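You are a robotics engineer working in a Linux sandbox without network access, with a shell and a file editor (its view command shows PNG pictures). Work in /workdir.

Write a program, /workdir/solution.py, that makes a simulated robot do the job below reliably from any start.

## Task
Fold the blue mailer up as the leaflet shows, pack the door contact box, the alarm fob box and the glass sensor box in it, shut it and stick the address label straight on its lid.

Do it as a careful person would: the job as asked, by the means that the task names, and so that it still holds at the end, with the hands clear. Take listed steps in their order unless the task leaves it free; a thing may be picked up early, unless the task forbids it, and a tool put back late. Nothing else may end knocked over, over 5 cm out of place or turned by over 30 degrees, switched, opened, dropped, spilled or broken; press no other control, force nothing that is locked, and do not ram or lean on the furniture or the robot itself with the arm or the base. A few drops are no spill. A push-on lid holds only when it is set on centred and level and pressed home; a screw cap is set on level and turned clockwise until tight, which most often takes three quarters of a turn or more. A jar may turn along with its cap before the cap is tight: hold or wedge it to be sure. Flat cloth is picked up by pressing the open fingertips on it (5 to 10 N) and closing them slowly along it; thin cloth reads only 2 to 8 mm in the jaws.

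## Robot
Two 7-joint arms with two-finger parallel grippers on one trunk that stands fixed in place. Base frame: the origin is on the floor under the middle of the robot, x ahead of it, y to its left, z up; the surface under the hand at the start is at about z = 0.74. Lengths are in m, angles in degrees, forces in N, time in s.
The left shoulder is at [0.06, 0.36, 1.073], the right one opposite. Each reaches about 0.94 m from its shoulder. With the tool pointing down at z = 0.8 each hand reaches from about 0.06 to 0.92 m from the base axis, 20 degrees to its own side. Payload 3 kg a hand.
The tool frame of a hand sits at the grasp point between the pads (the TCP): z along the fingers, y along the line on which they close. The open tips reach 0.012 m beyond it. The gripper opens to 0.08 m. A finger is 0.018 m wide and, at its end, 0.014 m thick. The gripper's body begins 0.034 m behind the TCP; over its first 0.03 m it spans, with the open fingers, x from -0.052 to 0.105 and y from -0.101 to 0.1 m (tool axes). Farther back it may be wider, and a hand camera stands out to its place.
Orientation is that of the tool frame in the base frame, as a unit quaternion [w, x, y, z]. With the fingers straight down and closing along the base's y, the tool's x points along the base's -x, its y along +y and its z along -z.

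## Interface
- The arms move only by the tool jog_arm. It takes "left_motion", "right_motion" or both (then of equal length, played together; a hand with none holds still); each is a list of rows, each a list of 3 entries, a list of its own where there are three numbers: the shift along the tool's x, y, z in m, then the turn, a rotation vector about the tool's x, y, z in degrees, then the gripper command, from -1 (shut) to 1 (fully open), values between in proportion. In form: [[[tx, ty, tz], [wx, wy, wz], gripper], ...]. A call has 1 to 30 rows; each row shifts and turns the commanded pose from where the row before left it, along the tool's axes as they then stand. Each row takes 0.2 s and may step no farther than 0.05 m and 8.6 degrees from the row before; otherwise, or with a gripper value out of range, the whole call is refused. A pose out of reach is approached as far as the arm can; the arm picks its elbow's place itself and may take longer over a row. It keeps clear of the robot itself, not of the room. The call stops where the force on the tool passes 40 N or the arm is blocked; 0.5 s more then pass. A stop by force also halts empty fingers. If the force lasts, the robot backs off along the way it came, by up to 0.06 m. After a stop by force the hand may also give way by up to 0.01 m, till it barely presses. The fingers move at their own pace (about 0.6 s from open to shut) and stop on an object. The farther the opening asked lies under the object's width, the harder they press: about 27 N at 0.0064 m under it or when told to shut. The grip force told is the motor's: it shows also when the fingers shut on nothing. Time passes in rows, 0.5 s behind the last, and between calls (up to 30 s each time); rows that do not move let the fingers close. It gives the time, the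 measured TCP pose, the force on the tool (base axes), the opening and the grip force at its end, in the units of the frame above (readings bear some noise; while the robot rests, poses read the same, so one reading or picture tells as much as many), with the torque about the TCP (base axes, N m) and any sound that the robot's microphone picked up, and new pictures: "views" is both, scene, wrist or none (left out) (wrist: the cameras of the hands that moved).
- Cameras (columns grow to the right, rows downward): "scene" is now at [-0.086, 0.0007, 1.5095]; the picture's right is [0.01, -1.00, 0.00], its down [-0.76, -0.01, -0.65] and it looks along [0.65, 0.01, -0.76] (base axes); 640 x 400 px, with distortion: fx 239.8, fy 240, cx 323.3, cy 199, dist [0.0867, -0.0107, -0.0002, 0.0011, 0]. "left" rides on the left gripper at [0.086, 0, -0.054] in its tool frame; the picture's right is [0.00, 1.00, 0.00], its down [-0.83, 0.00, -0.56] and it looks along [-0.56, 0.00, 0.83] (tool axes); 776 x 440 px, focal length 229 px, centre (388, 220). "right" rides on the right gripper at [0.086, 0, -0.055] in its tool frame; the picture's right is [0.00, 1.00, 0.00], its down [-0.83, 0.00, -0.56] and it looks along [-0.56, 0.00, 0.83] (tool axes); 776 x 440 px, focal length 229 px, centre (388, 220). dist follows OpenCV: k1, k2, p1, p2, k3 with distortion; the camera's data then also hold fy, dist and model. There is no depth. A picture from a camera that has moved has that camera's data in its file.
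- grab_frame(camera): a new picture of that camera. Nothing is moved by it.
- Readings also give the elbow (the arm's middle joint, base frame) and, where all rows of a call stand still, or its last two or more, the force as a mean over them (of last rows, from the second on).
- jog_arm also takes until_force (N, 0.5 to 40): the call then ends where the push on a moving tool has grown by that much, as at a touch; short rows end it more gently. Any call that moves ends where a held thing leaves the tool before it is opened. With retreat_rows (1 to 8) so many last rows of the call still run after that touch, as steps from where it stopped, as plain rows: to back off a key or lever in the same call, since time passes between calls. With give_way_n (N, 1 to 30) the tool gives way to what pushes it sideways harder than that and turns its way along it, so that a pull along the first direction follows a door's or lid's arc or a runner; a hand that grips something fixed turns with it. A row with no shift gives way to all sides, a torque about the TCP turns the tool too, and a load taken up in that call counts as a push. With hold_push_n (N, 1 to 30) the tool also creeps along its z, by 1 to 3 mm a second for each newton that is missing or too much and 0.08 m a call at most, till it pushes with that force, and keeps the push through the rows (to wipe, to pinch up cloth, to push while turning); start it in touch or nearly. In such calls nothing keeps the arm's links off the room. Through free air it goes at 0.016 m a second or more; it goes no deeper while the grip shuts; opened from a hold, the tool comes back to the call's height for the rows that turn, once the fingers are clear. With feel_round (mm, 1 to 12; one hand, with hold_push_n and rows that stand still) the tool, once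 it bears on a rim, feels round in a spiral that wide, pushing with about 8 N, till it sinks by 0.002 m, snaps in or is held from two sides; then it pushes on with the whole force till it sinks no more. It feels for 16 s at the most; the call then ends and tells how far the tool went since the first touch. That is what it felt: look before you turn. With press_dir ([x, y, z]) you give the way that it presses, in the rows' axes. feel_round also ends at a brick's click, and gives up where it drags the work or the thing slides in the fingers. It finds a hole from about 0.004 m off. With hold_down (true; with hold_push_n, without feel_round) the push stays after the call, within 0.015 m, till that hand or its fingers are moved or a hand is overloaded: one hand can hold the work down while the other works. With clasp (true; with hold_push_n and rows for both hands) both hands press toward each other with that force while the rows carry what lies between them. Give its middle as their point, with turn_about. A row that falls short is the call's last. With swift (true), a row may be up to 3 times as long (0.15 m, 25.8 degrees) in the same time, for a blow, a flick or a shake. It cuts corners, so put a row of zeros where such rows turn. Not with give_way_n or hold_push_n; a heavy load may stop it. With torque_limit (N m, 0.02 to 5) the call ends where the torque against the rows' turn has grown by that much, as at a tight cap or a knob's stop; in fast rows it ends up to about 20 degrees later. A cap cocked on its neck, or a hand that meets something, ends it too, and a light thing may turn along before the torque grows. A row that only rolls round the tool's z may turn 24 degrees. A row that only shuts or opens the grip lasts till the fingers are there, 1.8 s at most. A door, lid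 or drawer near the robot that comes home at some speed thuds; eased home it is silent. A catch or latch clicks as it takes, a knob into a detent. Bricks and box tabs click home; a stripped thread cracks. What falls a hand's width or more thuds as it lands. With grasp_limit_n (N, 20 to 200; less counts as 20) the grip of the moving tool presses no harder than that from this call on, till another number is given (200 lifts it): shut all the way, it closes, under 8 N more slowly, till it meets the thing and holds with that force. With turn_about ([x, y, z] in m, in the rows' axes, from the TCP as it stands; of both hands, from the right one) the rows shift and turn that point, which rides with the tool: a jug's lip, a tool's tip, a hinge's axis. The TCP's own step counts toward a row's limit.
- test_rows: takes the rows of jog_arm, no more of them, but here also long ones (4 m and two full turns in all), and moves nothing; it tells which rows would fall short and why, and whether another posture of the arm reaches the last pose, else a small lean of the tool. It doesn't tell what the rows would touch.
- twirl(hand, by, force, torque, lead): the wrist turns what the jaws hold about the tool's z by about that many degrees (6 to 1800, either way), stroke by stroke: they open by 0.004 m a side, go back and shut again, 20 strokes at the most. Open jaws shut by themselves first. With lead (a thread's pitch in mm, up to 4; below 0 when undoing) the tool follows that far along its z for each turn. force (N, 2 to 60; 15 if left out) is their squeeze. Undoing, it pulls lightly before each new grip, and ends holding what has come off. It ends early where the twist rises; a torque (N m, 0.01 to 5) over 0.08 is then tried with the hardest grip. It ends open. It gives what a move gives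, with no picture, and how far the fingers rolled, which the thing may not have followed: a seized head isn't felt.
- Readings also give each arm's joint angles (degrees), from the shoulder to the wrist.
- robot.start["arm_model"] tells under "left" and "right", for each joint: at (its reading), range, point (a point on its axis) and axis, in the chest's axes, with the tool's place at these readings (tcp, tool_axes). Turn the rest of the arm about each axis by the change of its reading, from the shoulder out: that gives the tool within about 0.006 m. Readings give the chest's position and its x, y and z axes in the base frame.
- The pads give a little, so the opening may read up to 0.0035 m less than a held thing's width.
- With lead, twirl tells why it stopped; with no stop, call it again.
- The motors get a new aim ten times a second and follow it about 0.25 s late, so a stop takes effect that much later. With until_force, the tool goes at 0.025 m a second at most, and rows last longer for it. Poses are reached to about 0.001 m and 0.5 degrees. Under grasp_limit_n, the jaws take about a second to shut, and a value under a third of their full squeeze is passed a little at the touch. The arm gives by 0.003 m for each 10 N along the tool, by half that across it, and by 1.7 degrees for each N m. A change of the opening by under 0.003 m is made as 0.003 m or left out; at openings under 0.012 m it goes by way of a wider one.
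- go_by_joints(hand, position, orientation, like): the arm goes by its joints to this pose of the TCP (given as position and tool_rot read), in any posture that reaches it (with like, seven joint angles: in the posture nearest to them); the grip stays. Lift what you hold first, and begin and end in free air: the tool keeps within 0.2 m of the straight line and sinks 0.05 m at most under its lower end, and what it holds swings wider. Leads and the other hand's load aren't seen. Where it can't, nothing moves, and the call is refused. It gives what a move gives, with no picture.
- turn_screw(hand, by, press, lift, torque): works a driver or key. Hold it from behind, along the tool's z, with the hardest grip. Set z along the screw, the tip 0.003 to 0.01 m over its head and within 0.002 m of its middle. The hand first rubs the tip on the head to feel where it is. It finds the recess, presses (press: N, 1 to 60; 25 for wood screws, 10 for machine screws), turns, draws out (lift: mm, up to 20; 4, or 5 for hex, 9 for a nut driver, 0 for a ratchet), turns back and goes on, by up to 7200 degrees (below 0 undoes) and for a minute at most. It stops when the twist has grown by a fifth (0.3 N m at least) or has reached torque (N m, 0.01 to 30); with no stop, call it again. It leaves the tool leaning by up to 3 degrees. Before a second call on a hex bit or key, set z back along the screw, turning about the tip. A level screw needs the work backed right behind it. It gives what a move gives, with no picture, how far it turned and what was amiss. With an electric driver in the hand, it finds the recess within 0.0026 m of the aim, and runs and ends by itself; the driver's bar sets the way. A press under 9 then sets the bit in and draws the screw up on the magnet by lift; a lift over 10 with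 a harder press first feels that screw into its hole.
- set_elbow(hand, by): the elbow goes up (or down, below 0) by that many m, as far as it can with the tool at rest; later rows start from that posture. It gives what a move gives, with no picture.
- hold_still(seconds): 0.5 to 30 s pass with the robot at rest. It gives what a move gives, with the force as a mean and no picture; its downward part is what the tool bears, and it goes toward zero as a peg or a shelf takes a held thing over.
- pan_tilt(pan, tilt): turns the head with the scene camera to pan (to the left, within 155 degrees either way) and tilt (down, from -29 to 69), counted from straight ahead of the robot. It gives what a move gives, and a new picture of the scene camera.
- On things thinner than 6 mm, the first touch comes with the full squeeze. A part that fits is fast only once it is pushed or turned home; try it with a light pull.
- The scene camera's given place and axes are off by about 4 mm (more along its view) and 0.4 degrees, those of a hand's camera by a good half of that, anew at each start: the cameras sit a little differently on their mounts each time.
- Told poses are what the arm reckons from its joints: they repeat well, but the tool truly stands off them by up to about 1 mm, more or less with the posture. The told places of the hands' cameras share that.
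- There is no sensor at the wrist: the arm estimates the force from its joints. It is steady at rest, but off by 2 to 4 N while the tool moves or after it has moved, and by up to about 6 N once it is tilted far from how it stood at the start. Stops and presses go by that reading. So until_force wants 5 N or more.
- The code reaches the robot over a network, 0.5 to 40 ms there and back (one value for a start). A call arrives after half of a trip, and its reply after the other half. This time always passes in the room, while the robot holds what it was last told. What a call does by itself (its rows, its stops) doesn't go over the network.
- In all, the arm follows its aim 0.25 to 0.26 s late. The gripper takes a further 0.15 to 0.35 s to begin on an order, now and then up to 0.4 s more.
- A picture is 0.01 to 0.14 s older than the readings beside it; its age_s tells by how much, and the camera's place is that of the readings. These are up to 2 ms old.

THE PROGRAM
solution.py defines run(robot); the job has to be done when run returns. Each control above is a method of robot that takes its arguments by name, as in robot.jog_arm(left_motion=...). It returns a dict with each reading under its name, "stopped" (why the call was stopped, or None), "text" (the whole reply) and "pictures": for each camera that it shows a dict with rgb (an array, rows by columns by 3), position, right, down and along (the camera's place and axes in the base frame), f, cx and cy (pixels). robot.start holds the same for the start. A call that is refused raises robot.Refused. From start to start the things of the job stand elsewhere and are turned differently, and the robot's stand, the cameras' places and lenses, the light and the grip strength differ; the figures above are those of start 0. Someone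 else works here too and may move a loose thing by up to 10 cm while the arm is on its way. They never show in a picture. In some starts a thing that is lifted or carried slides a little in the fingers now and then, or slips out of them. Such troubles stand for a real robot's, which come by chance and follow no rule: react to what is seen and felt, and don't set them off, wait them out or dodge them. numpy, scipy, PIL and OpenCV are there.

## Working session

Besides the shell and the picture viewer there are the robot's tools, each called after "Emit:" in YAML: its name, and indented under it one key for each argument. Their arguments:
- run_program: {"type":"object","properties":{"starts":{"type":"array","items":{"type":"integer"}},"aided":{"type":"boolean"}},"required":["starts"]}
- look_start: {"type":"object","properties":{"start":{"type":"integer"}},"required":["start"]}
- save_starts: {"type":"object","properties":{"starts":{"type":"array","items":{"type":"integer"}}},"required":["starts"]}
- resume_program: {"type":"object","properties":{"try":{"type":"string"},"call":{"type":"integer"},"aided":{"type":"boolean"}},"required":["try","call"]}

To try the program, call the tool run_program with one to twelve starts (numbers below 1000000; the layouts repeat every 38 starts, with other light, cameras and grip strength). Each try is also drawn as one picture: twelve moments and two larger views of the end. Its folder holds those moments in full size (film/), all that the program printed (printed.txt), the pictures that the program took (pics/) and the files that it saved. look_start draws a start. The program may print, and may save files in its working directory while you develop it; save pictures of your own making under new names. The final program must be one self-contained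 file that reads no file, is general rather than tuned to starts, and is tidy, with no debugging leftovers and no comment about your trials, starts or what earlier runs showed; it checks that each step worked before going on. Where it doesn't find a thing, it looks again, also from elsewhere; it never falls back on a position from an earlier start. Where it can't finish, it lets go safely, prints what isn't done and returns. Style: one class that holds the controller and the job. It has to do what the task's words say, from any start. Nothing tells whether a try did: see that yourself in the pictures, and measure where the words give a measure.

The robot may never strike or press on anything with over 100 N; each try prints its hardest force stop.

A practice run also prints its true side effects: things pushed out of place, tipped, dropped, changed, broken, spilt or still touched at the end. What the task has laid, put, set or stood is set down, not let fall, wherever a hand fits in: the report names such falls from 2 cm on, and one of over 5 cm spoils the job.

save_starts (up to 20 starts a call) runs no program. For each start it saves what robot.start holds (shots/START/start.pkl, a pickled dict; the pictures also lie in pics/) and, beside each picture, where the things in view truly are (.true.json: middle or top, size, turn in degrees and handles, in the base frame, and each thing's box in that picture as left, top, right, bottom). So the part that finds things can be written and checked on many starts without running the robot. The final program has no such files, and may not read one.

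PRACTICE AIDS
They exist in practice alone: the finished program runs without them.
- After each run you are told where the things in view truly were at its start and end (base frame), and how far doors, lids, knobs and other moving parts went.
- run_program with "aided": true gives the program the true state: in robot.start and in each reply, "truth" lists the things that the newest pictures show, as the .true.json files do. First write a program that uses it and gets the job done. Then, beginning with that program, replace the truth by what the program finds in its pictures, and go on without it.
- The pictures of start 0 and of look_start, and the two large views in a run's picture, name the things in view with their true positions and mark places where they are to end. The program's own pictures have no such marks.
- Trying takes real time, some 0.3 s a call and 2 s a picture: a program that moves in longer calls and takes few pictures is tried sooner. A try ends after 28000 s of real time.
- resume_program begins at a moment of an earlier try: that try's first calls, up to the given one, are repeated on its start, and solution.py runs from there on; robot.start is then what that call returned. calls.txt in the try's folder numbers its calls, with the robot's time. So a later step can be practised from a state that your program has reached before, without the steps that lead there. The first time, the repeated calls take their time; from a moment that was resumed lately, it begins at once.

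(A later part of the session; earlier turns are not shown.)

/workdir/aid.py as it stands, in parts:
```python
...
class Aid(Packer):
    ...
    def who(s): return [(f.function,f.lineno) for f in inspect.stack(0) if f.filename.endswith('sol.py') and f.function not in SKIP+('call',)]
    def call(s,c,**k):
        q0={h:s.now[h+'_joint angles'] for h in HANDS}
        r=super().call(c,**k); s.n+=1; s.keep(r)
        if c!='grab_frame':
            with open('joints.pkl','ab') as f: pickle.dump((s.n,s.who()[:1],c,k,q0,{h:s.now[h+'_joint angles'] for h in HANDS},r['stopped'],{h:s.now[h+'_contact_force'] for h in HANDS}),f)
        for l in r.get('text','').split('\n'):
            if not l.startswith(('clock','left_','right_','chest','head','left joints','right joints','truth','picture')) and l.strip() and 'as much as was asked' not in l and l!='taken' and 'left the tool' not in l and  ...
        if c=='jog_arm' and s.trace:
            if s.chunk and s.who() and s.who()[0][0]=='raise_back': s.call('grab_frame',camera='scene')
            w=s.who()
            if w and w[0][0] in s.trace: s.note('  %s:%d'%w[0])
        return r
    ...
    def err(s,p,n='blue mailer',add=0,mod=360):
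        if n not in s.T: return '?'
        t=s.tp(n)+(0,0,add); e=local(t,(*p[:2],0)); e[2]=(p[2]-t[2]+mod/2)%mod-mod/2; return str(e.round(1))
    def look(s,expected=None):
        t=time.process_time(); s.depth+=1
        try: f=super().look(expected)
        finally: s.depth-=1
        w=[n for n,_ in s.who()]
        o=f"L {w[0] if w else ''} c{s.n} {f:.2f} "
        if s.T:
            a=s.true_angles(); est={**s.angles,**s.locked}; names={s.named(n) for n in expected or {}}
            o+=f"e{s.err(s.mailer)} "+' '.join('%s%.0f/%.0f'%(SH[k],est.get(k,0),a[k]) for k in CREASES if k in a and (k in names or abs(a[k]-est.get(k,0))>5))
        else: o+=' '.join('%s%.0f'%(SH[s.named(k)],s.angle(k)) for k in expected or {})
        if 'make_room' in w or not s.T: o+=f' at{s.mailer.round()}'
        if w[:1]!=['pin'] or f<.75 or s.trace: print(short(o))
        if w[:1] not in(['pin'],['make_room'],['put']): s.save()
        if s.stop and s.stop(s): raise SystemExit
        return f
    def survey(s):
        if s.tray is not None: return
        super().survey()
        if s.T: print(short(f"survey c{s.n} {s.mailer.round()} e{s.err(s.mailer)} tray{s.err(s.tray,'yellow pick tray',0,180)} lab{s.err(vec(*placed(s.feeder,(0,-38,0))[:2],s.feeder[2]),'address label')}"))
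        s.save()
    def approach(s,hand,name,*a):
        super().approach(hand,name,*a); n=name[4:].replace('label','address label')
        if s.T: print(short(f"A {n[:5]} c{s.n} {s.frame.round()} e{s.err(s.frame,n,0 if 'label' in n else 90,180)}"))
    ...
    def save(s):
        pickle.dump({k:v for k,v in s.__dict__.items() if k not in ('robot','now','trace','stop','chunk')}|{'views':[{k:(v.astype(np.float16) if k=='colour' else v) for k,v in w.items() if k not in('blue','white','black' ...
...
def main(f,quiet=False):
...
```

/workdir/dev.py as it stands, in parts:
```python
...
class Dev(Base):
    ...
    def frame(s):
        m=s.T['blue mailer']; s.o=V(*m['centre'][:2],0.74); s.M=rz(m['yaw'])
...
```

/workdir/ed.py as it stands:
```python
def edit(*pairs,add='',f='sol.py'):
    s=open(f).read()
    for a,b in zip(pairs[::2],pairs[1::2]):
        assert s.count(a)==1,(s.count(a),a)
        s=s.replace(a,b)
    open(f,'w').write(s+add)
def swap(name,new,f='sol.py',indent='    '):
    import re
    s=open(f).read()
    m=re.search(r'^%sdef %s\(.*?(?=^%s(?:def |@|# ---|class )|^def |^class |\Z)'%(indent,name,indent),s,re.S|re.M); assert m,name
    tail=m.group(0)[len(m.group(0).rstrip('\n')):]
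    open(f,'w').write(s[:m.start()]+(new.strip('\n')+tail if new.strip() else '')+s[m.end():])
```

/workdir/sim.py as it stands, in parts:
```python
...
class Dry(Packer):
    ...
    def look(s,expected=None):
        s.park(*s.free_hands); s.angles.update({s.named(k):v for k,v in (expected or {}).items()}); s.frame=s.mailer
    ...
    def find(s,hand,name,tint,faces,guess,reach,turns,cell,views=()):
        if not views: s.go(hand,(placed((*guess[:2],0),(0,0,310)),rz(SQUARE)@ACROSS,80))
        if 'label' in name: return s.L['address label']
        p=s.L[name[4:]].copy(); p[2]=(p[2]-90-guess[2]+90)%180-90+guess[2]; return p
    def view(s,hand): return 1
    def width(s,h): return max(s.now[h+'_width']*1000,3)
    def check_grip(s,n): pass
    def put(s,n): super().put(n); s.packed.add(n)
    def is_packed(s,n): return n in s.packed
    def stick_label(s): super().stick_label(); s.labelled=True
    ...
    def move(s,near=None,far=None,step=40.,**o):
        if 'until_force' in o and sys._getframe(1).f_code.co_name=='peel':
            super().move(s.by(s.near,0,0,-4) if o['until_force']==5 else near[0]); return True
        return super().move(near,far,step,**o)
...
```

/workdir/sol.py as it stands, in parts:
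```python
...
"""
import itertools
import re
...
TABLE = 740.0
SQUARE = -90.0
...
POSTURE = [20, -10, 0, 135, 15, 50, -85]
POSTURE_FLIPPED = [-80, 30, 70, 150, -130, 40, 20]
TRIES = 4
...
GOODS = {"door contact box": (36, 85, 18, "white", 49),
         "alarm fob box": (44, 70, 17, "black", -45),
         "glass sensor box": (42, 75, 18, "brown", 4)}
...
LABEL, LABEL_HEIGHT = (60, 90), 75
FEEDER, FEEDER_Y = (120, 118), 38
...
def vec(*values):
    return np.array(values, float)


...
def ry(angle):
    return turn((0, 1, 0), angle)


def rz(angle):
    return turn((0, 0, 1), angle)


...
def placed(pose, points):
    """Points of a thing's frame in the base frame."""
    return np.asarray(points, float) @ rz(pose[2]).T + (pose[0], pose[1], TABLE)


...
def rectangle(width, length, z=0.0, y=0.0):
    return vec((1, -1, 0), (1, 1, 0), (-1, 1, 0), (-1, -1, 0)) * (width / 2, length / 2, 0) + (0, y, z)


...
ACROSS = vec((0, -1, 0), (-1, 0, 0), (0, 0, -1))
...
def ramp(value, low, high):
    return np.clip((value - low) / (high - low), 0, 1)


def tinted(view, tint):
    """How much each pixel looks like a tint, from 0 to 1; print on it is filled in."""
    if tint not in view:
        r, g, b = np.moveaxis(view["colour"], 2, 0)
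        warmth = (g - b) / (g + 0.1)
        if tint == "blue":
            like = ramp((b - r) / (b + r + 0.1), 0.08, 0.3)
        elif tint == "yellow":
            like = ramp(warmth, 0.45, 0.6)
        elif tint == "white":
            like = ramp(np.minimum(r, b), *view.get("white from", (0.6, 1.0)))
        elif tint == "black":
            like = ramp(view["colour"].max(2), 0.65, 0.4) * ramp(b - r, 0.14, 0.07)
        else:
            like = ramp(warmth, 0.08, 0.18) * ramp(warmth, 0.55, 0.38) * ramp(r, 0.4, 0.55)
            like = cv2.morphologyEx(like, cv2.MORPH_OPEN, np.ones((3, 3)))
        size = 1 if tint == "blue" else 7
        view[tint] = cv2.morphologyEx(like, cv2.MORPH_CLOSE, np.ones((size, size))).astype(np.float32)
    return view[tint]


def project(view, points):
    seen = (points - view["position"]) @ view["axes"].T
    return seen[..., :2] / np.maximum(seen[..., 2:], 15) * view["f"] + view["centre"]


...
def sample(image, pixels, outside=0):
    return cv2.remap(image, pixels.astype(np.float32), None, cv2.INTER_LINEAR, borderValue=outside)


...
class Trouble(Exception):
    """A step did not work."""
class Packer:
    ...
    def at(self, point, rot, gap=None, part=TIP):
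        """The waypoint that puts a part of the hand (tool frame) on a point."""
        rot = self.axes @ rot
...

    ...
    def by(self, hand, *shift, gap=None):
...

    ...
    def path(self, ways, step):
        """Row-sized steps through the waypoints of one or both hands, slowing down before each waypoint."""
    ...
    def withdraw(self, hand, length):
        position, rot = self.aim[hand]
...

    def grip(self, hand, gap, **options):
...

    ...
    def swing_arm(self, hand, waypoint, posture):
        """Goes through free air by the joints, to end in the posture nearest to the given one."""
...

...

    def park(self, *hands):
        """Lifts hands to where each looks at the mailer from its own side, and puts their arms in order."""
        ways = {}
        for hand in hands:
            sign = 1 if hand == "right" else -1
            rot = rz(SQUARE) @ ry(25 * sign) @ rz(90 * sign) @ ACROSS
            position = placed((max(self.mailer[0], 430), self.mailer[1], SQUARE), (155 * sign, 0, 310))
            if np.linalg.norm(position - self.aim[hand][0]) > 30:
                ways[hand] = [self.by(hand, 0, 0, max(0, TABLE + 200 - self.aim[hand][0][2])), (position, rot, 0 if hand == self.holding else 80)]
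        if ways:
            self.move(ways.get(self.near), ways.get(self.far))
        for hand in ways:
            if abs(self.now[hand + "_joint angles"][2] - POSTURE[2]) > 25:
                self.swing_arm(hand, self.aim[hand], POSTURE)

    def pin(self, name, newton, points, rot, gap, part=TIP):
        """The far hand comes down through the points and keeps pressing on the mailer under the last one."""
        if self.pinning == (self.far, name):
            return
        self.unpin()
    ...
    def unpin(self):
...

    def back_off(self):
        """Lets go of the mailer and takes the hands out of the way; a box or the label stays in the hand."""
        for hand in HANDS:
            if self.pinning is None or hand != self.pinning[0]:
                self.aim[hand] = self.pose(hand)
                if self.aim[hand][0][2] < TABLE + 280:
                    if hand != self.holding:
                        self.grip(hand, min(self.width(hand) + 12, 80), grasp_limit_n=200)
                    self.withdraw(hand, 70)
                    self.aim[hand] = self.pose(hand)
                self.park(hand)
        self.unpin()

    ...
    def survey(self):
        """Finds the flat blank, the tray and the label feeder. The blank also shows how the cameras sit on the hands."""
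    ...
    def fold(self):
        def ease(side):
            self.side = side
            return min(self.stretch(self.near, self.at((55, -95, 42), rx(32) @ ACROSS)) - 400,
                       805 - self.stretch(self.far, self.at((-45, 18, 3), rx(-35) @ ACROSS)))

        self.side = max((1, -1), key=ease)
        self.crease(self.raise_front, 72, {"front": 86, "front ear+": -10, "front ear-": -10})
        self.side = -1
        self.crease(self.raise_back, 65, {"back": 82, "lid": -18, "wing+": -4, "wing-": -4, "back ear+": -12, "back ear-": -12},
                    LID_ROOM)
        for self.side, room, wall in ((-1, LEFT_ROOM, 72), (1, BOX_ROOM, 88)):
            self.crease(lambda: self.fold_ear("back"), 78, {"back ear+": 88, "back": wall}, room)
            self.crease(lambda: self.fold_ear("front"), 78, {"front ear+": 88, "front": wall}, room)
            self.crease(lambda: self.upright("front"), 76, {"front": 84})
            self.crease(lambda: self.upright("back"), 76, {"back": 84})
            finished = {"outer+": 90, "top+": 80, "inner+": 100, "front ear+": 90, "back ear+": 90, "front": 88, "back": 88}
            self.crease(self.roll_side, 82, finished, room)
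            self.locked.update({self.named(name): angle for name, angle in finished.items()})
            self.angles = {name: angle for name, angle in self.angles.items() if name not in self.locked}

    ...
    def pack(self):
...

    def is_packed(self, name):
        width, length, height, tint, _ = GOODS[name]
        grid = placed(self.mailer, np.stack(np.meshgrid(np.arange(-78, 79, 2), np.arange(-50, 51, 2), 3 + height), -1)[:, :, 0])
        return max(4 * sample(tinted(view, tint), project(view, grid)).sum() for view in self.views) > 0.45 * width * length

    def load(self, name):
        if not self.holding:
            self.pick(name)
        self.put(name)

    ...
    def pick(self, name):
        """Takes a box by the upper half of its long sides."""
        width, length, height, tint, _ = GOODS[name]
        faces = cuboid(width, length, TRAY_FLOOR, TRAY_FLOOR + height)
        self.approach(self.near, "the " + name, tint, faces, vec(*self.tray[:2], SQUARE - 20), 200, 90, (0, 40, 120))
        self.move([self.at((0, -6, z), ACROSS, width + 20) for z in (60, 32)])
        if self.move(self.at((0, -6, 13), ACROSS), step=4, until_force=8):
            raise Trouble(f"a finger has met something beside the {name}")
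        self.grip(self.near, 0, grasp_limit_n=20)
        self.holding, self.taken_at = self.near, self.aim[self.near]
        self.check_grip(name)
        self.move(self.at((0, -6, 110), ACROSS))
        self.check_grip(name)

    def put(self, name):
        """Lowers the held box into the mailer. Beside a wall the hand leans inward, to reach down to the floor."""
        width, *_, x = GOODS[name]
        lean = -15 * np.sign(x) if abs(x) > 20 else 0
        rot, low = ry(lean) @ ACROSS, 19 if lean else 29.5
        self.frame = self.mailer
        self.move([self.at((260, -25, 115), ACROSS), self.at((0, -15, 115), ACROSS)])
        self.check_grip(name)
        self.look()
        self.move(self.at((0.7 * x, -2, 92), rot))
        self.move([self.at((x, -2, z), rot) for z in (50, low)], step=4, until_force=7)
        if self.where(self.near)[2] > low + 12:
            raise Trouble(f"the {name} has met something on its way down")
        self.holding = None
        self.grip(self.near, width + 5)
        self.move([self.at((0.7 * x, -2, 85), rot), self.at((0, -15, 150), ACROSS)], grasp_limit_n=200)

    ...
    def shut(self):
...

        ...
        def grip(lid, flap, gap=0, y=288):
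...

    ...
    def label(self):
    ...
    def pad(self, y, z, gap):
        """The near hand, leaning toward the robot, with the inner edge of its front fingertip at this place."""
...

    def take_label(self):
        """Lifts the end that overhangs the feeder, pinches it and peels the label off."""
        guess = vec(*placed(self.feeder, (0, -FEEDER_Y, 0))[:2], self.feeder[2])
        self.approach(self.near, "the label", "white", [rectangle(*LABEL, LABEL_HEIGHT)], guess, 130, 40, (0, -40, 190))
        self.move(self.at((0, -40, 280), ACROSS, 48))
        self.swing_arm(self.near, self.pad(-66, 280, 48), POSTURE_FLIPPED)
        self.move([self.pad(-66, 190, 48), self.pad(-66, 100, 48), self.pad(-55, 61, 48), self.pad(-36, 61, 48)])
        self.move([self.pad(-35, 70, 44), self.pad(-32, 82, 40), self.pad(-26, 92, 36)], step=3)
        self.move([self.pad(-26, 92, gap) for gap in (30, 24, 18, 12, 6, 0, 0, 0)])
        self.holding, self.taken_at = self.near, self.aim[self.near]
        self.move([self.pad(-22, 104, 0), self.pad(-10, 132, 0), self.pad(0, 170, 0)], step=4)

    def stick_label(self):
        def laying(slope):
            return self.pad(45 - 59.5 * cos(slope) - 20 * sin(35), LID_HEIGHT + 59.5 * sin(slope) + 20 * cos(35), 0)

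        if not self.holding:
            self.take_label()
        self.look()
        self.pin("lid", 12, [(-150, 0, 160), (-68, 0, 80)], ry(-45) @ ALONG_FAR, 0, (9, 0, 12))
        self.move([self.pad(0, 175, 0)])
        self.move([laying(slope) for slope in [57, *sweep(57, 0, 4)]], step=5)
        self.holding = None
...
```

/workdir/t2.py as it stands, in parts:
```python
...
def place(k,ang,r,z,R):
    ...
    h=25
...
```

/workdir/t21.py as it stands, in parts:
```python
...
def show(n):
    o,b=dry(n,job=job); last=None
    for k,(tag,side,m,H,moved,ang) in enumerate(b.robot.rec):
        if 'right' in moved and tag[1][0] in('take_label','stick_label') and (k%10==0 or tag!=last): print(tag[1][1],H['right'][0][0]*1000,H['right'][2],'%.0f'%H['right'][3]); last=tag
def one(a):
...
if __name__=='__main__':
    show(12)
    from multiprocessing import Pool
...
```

View /workdir/m0.png

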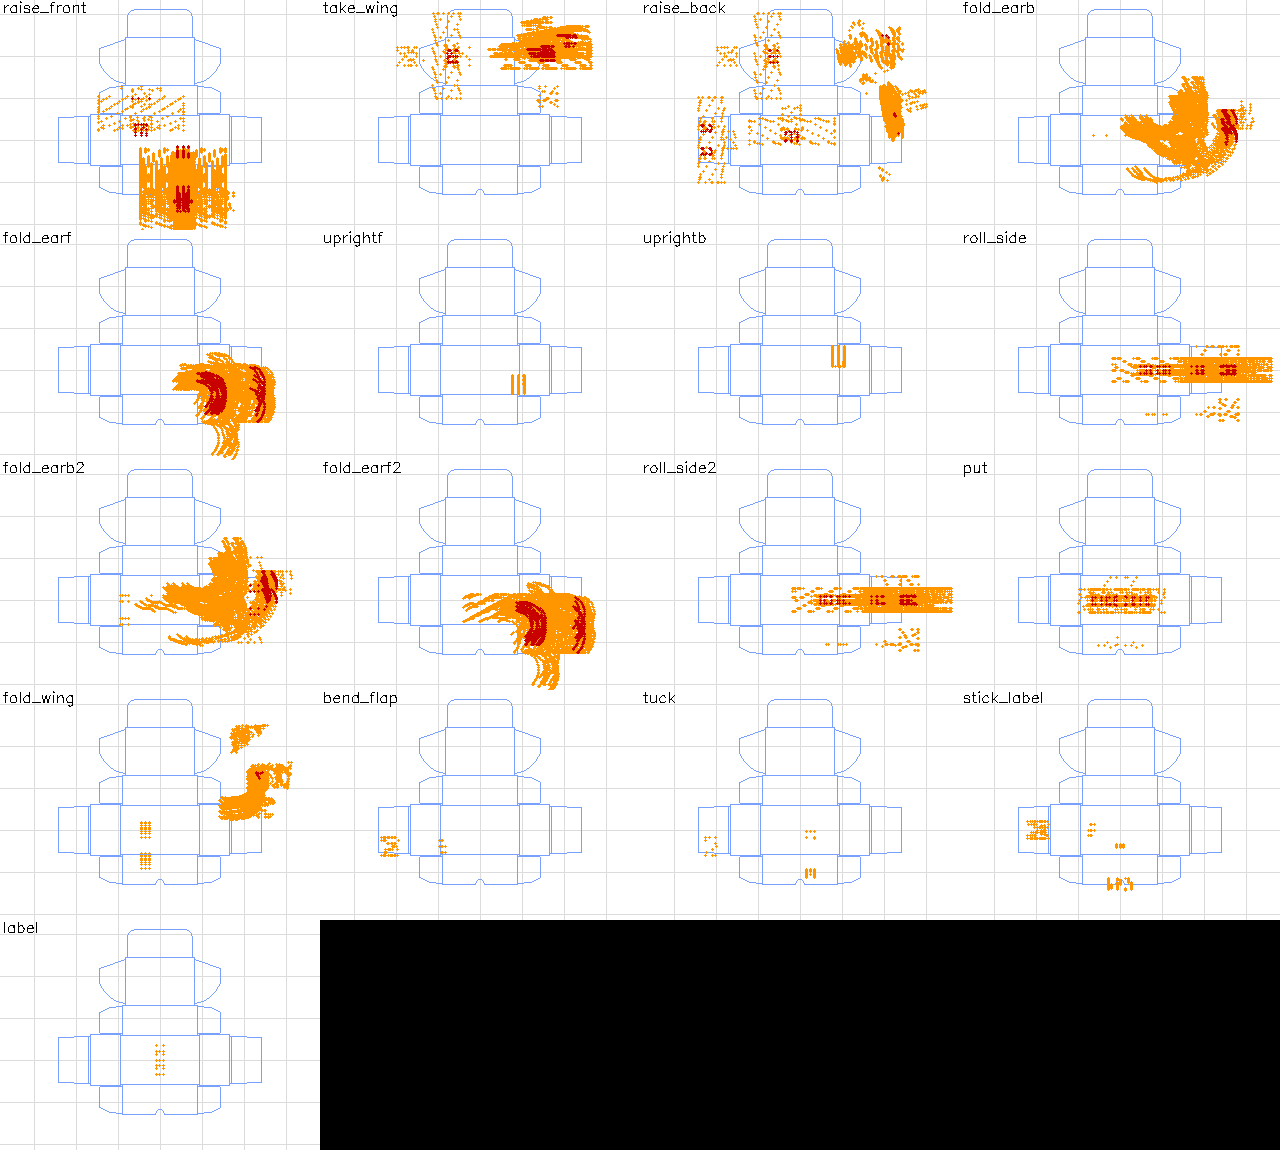

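```bash
cd /workdir; cat > t22.py <<'E'
import glob,pickle,os
from sol import *
from PIL import Image
T=[]; np.set_printoptions(precision=2,suppress=True)
for f in sorted(glob.glob('state/*'),key=os.path.getmtime):
    try: s=pickle.load(open(f,'rb'))
    except Exception: continue
    d=s['T'].get('door contact box')
    if not d or 'wing+' not in s['angles'] or s['angles']['wing+']>30 or s['angles']['wing-']>30: continue
    if np.linalg.norm(vec(*d['centre'][:2])*1000-s['mailer'][:2])>80: continue
    o=[]
    for v in s['views']:
        v['colour']=v['colour'].astype(np.float32)
        grid=placed(s['mailer'],np.stack(np.meshgrid(np.arange(-78,79,2),np.arange(-50,51,2),21),-1)[:,:,0]); px=project(v,grid); c=sample(v['colour'],px)
        o.append([4*sample(tinted(v,t),px).sum()/(w*l) for w,l,h,t,_ in GOODS.values()]); T.append(np.uint8(np.clip(c[::-1]*140,0,255)))
        v.pop('white'); v['white from']=(.4,.6); o[-1].append(4*sample(tinted(v,'white'),px).sum()/36/85)
    print(s['n'],*np.array(o))
T=T[:36]; T+=[T[0]*0]*(-len(T)%12)
Image.fromarray(np.vstack([np.hstack(T[i:i+12]) for i in range(0,len(T),12)])).save('m0.png')
E
python t22.py
```

```text
237 [0.4  0.11 0.   0.54] [0.97 0.39 0.   1.3 ]
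249 [0.41 0.11 0.   0.54] [0.96 0.45 0.   1.28]
213 [0.43 0.89 0.   1.01]
227 [0.54 0.03 0.   0.63] [0.96 0.38 0.   1.18]
267 [0.42 1.64 0.11 0.66] [1.   0.95 0.   1.46]
244 [0.58 1.55 0.13 0.77] [0.96 0.82 0.11 1.2 ]
284 [0.46 1.99 1.13 1.52] [0.99 1.78 1.01 2.03]
261 [0.68 1.66 1.12 1.75] [0.98 1.37 1.1  2.  ]
282 [0.65 1.67 1.11 1.72] [1.02 1.4  1.09 2.07]
295 [0.61 1.78 1.1  1.71] [1.01 1.47 1.08 2.03]
303 [0.62 1.96 1.14 1.72] [1.02 1.43 1.09 2.06]
316 [0.62 1.96 1.12 1.68] [1.02 1.45 1.1  2.04]
```

View /workdir/m0.png

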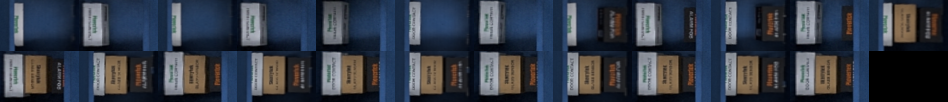

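```bash
cd /workdir; cat > e4.py <<'E'
from ed import *
edit('like = ramp(np.minimum(r, b), *view.get("white from", (0.6, 1.0)))','like = ramp(np.minimum(r, b), 0.6, 1.0)',
'''        self.side = -1
        for name in GOODS:''','''        self.side = -1
        self.unpin()
        self.look()
        for name in GOODS:''',
'> low + 12','> low + 24')
swap('is_packed','''
    def is_packed(self, name):
        """Whether enough of the mailer's floor, seen at the height of the boxes, has the tint of this one."""
        width, length, height, tint, _ = GOODS[name]
        grid = placed(self.mailer, np.stack(np.meshgrid(np.arange(-78, 79, 2), np.arange(-50, 51, 2), 3 + height), -1)[:, :, 0])
        area = max(4 * sample(tinted(view, tint) * (1 - tinted(view, "blue")), project(view, grid)).sum() for view in self.views)
        return not self.holding and area > 0.4 * width * length
''')
swap('approach','''
    def approach(self, name, tint, faces, guess, reach, turns, arrive):
        """Finds a thing and lets the near hand arrive over it; a close look from there must confirm the place."""
        pose = self.find(self.near, name, tint, faces, guess, reach, turns, 2.5)
        for _ in range(TRIES):
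            self.frame = before = pose
            arrive()
            self.frame = pose = self.find(self.near, name, tint, faces, before, 110, 40, 2.5, [self.view(self.near)])
            if np.linalg.norm((pose - before)[:2]) < 15 and self.aim[self.near][0][2] < TABLE + 280:
                return
        raise Trouble(name + " does not stay in sight")
''')
edit('self.approach(self.near, "the " + name, tint, faces, vec(*self.tray[:2], SQUARE - 20), 200, 90, (0, 40, 120))',
'''self.approach("the " + name, tint, faces, vec(*self.tray[:2], SQUARE - 20), 200, 90,
                      lambda: self.move(self.at((0, 40, 120), ACROSS, 80)))''')
swap('take_label','''
    def take_label(self):
        """Lifts the end that overhangs the feeder, pinches it and peels the label off."""
        def arrive():
            # Only with its wrist flipped can the arm lean the hand this far toward its own shoulder.
            if self.now[self.near + "_joint angles"][4] > -60:
                self.swing_arm(self.near, self.pad(max(-60, 560 - self.frame[0]), 230, 80), POSTURE_FLIPPED)
            self.move(self.pad(-60, 140, 80))

        guess = vec(*placed(self.feeder, (0, -FEEDER_Y, 0))[:2], self.feeder[2])
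        self.approach("the label", "white", [rectangle(*LABEL, LABEL_HEIGHT)], guess, 130, 40, arrive)
        self.move([self.pad(-66, 100, 48), self.pad(-55, 61, 48), self.pad(-36, 61, 48)])
        self.move([self.pad(-35, 70, 44), self.pad(-32, 82, 40), self.pad(-26, 92, 36)], step=3)
        self.move([self.pad(-26, 92, gap) for gap in (30, 24, 18, 12, 6, 0, 0, 0)])
        self.holding, self.taken_at = self.near, self.aim[self.near]
        self.move([self.pad(-22, 104, 0), self.pad(-10, 132, 0), self.pad(10, 170, 0)], step=4)
        self.move(self.by(self.near, -70, 0, 0))
        view = self.view(self.near)
        if sample(tinted(view, "white"), project(view, placed(self.frame, rectangle(30, 30, LABEL_HEIGHT, 15))[None])).mean() > 0.5:
            self.holding = None
            raise Trouble("the label is still on the feeder")
''')
swap('park','''
    def park(self, *hands):
        """Lifts hands to where each looks at the mailer from its own side, and puts their arms in order."""
        ways = {}
        for hand in hands:
            sign = 1 if hand == "right" else -1
            rot = rz(SQUARE) @ ry(25 * sign) @ rz(90 * sign) @ ACROSS
            position = placed((max(self.mailer[0], 430), self.mailer[1], SQUARE), (155 * sign, 0, 310))
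            if np.linalg.norm(position - self.aim[hand][0]) > 30:
                rise = max(0, TABLE + 200 - self.aim[hand][0][2])
                ways[hand] = [self.by(hand, 0, 0, rise), (position, rot, 0 if hand == self.holding else 80)]
        if ways:
            with contextlib.suppress(Trouble):
                self.move(ways.get(self.near), ways.get(self.far))
        for hand, (_, goal) in ways.items():
            joints = self.now[hand + "_joint angles"]
            if abs(joints[2]) > 25 or abs(joints[4]) > 75 or np.linalg.norm(self.aim[hand][0] - goal[0]) > 5:
                self.swing_arm(hand, goal, POSTURE)
''')
edit('import itertools','import contextlib\nimport itertools',
'''                    if hand != self.holding:
                        self.grip(hand, min(self.width(hand) + 12, 80), grasp_limit_n=200)
                    self.withdraw(hand, 70)
''','''                    with contextlib.suppress(Trouble):
                        if hand != self.holding:
                            self.grip(hand, min(self.width(hand) + 12, 80), grasp_limit_n=200)
                        self.withdraw(hand, 70)
''')
edit("def approach(s,hand,name,*a):\n        super().approach(hand,name,*a)","def approach(s,name,*a):\n        super().approach(name,*a)",
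"{s.mailer.round()} e{s.err(s.mailer)} tray","{s.mailer.round()} {s.free_span[0]:.0f} e{s.err(s.mailer)} tray",
"            if s.chunk and s.who() and s.who()[0][0]=='raise_back': s.call('grab_frame',camera='scene')\n","",f='aid.py')
edit("    def view(s,hand): return 1\n","    def view(s,hand): return {'white':np.zeros((9,9),np.float32),'position':vec(0,0,0),'axes':np.eye(3),'f':1,'centre':vec(0,0)}\n",f='sim.py')
E
python e4.py; sed -i "s/4\*sample(tinted(v,t),px)/4*sample(tinted(v,t)*(1-tinted(v,'blue')),px)/; /v.pop('white')/d" t22.py; python t22.py; sed -i 's/^    show(12)/    pass/; s/for like in (.*/for like in ([-80,30,70,150,-130,40,20],[-70,45,65,150,-120,45,0]):/' t21.py; python t21.py
```

```text
237 [0.4  0.01 0.  ] [0.97 0.18 0.  ]
249 [0.41 0.01 0.  ] [0.96 0.22 0.  ]
213 [0.43 0.54 0.  ]
227 [0.54 0.01 0.  ] [0.95 0.13 0.  ]
267 [0.42 1.17 0.11] [0.99 0.67 0.  ]
244 [0.57 1.17 0.13] [0.95 0.56 0.11]
284 [0.45 1.45 1.13] [0.99 1.33 1.01]
261 [0.68 1.37 1.12] [0.98 0.97 1.1 ]
282 [0.65 1.28 1.11] [1.01 0.95 1.09]
295 [0.61 1.34 1.1 ] [1.   1.   1.08]
303 [0.62 1.52 1.14] [1.01 0.97 1.09]
316 [0.62 1.49 1.12] [1.01 1.02 1.1 ]
[-80, 30, 70, 150, -130, 40, 20] [[ 0.  0.  3. 15.  9.  8.  7. 26. 16. 21. 15. 26.]
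 [35. 35. 35. 35. 35. 35. 35. 35. 35. 35. 35. 35.]]
[-70, 45, 65, 150, -120, 45, 0] [[ 0.  0.  2. 11.  8.  7.  7. 23. 13. 18. 15. 23.]
 [35. 35. 35. 35. 35. 35. 35. 35. 35. 35. 35. 35.]]
```

```bash
cd /workdir; sed -i 's/area > 0.4 \* width/area > 0.55 * width/' sol.py; cat > solution.py <<'E'
import sys; sys.path.insert(0,'/workdir')
from aid import *
def job(b):
    b.trace=('raise_back','swing','tuck','squeeze','take_label','stick_label')
    b.survey(); b.fold(); b.pack(); b.shut(); b.label()
run=main(job,True)
E
sed -i "s/if w\[:1\]!=\['pin'\] or f<.75 or s.trace: print/if w[:1]!=['pin'] or f<.75: print/" aid.py; python sim.py 33
```

```text
33 [545 42 -57] [470 20] [468 85] 861s | 
```

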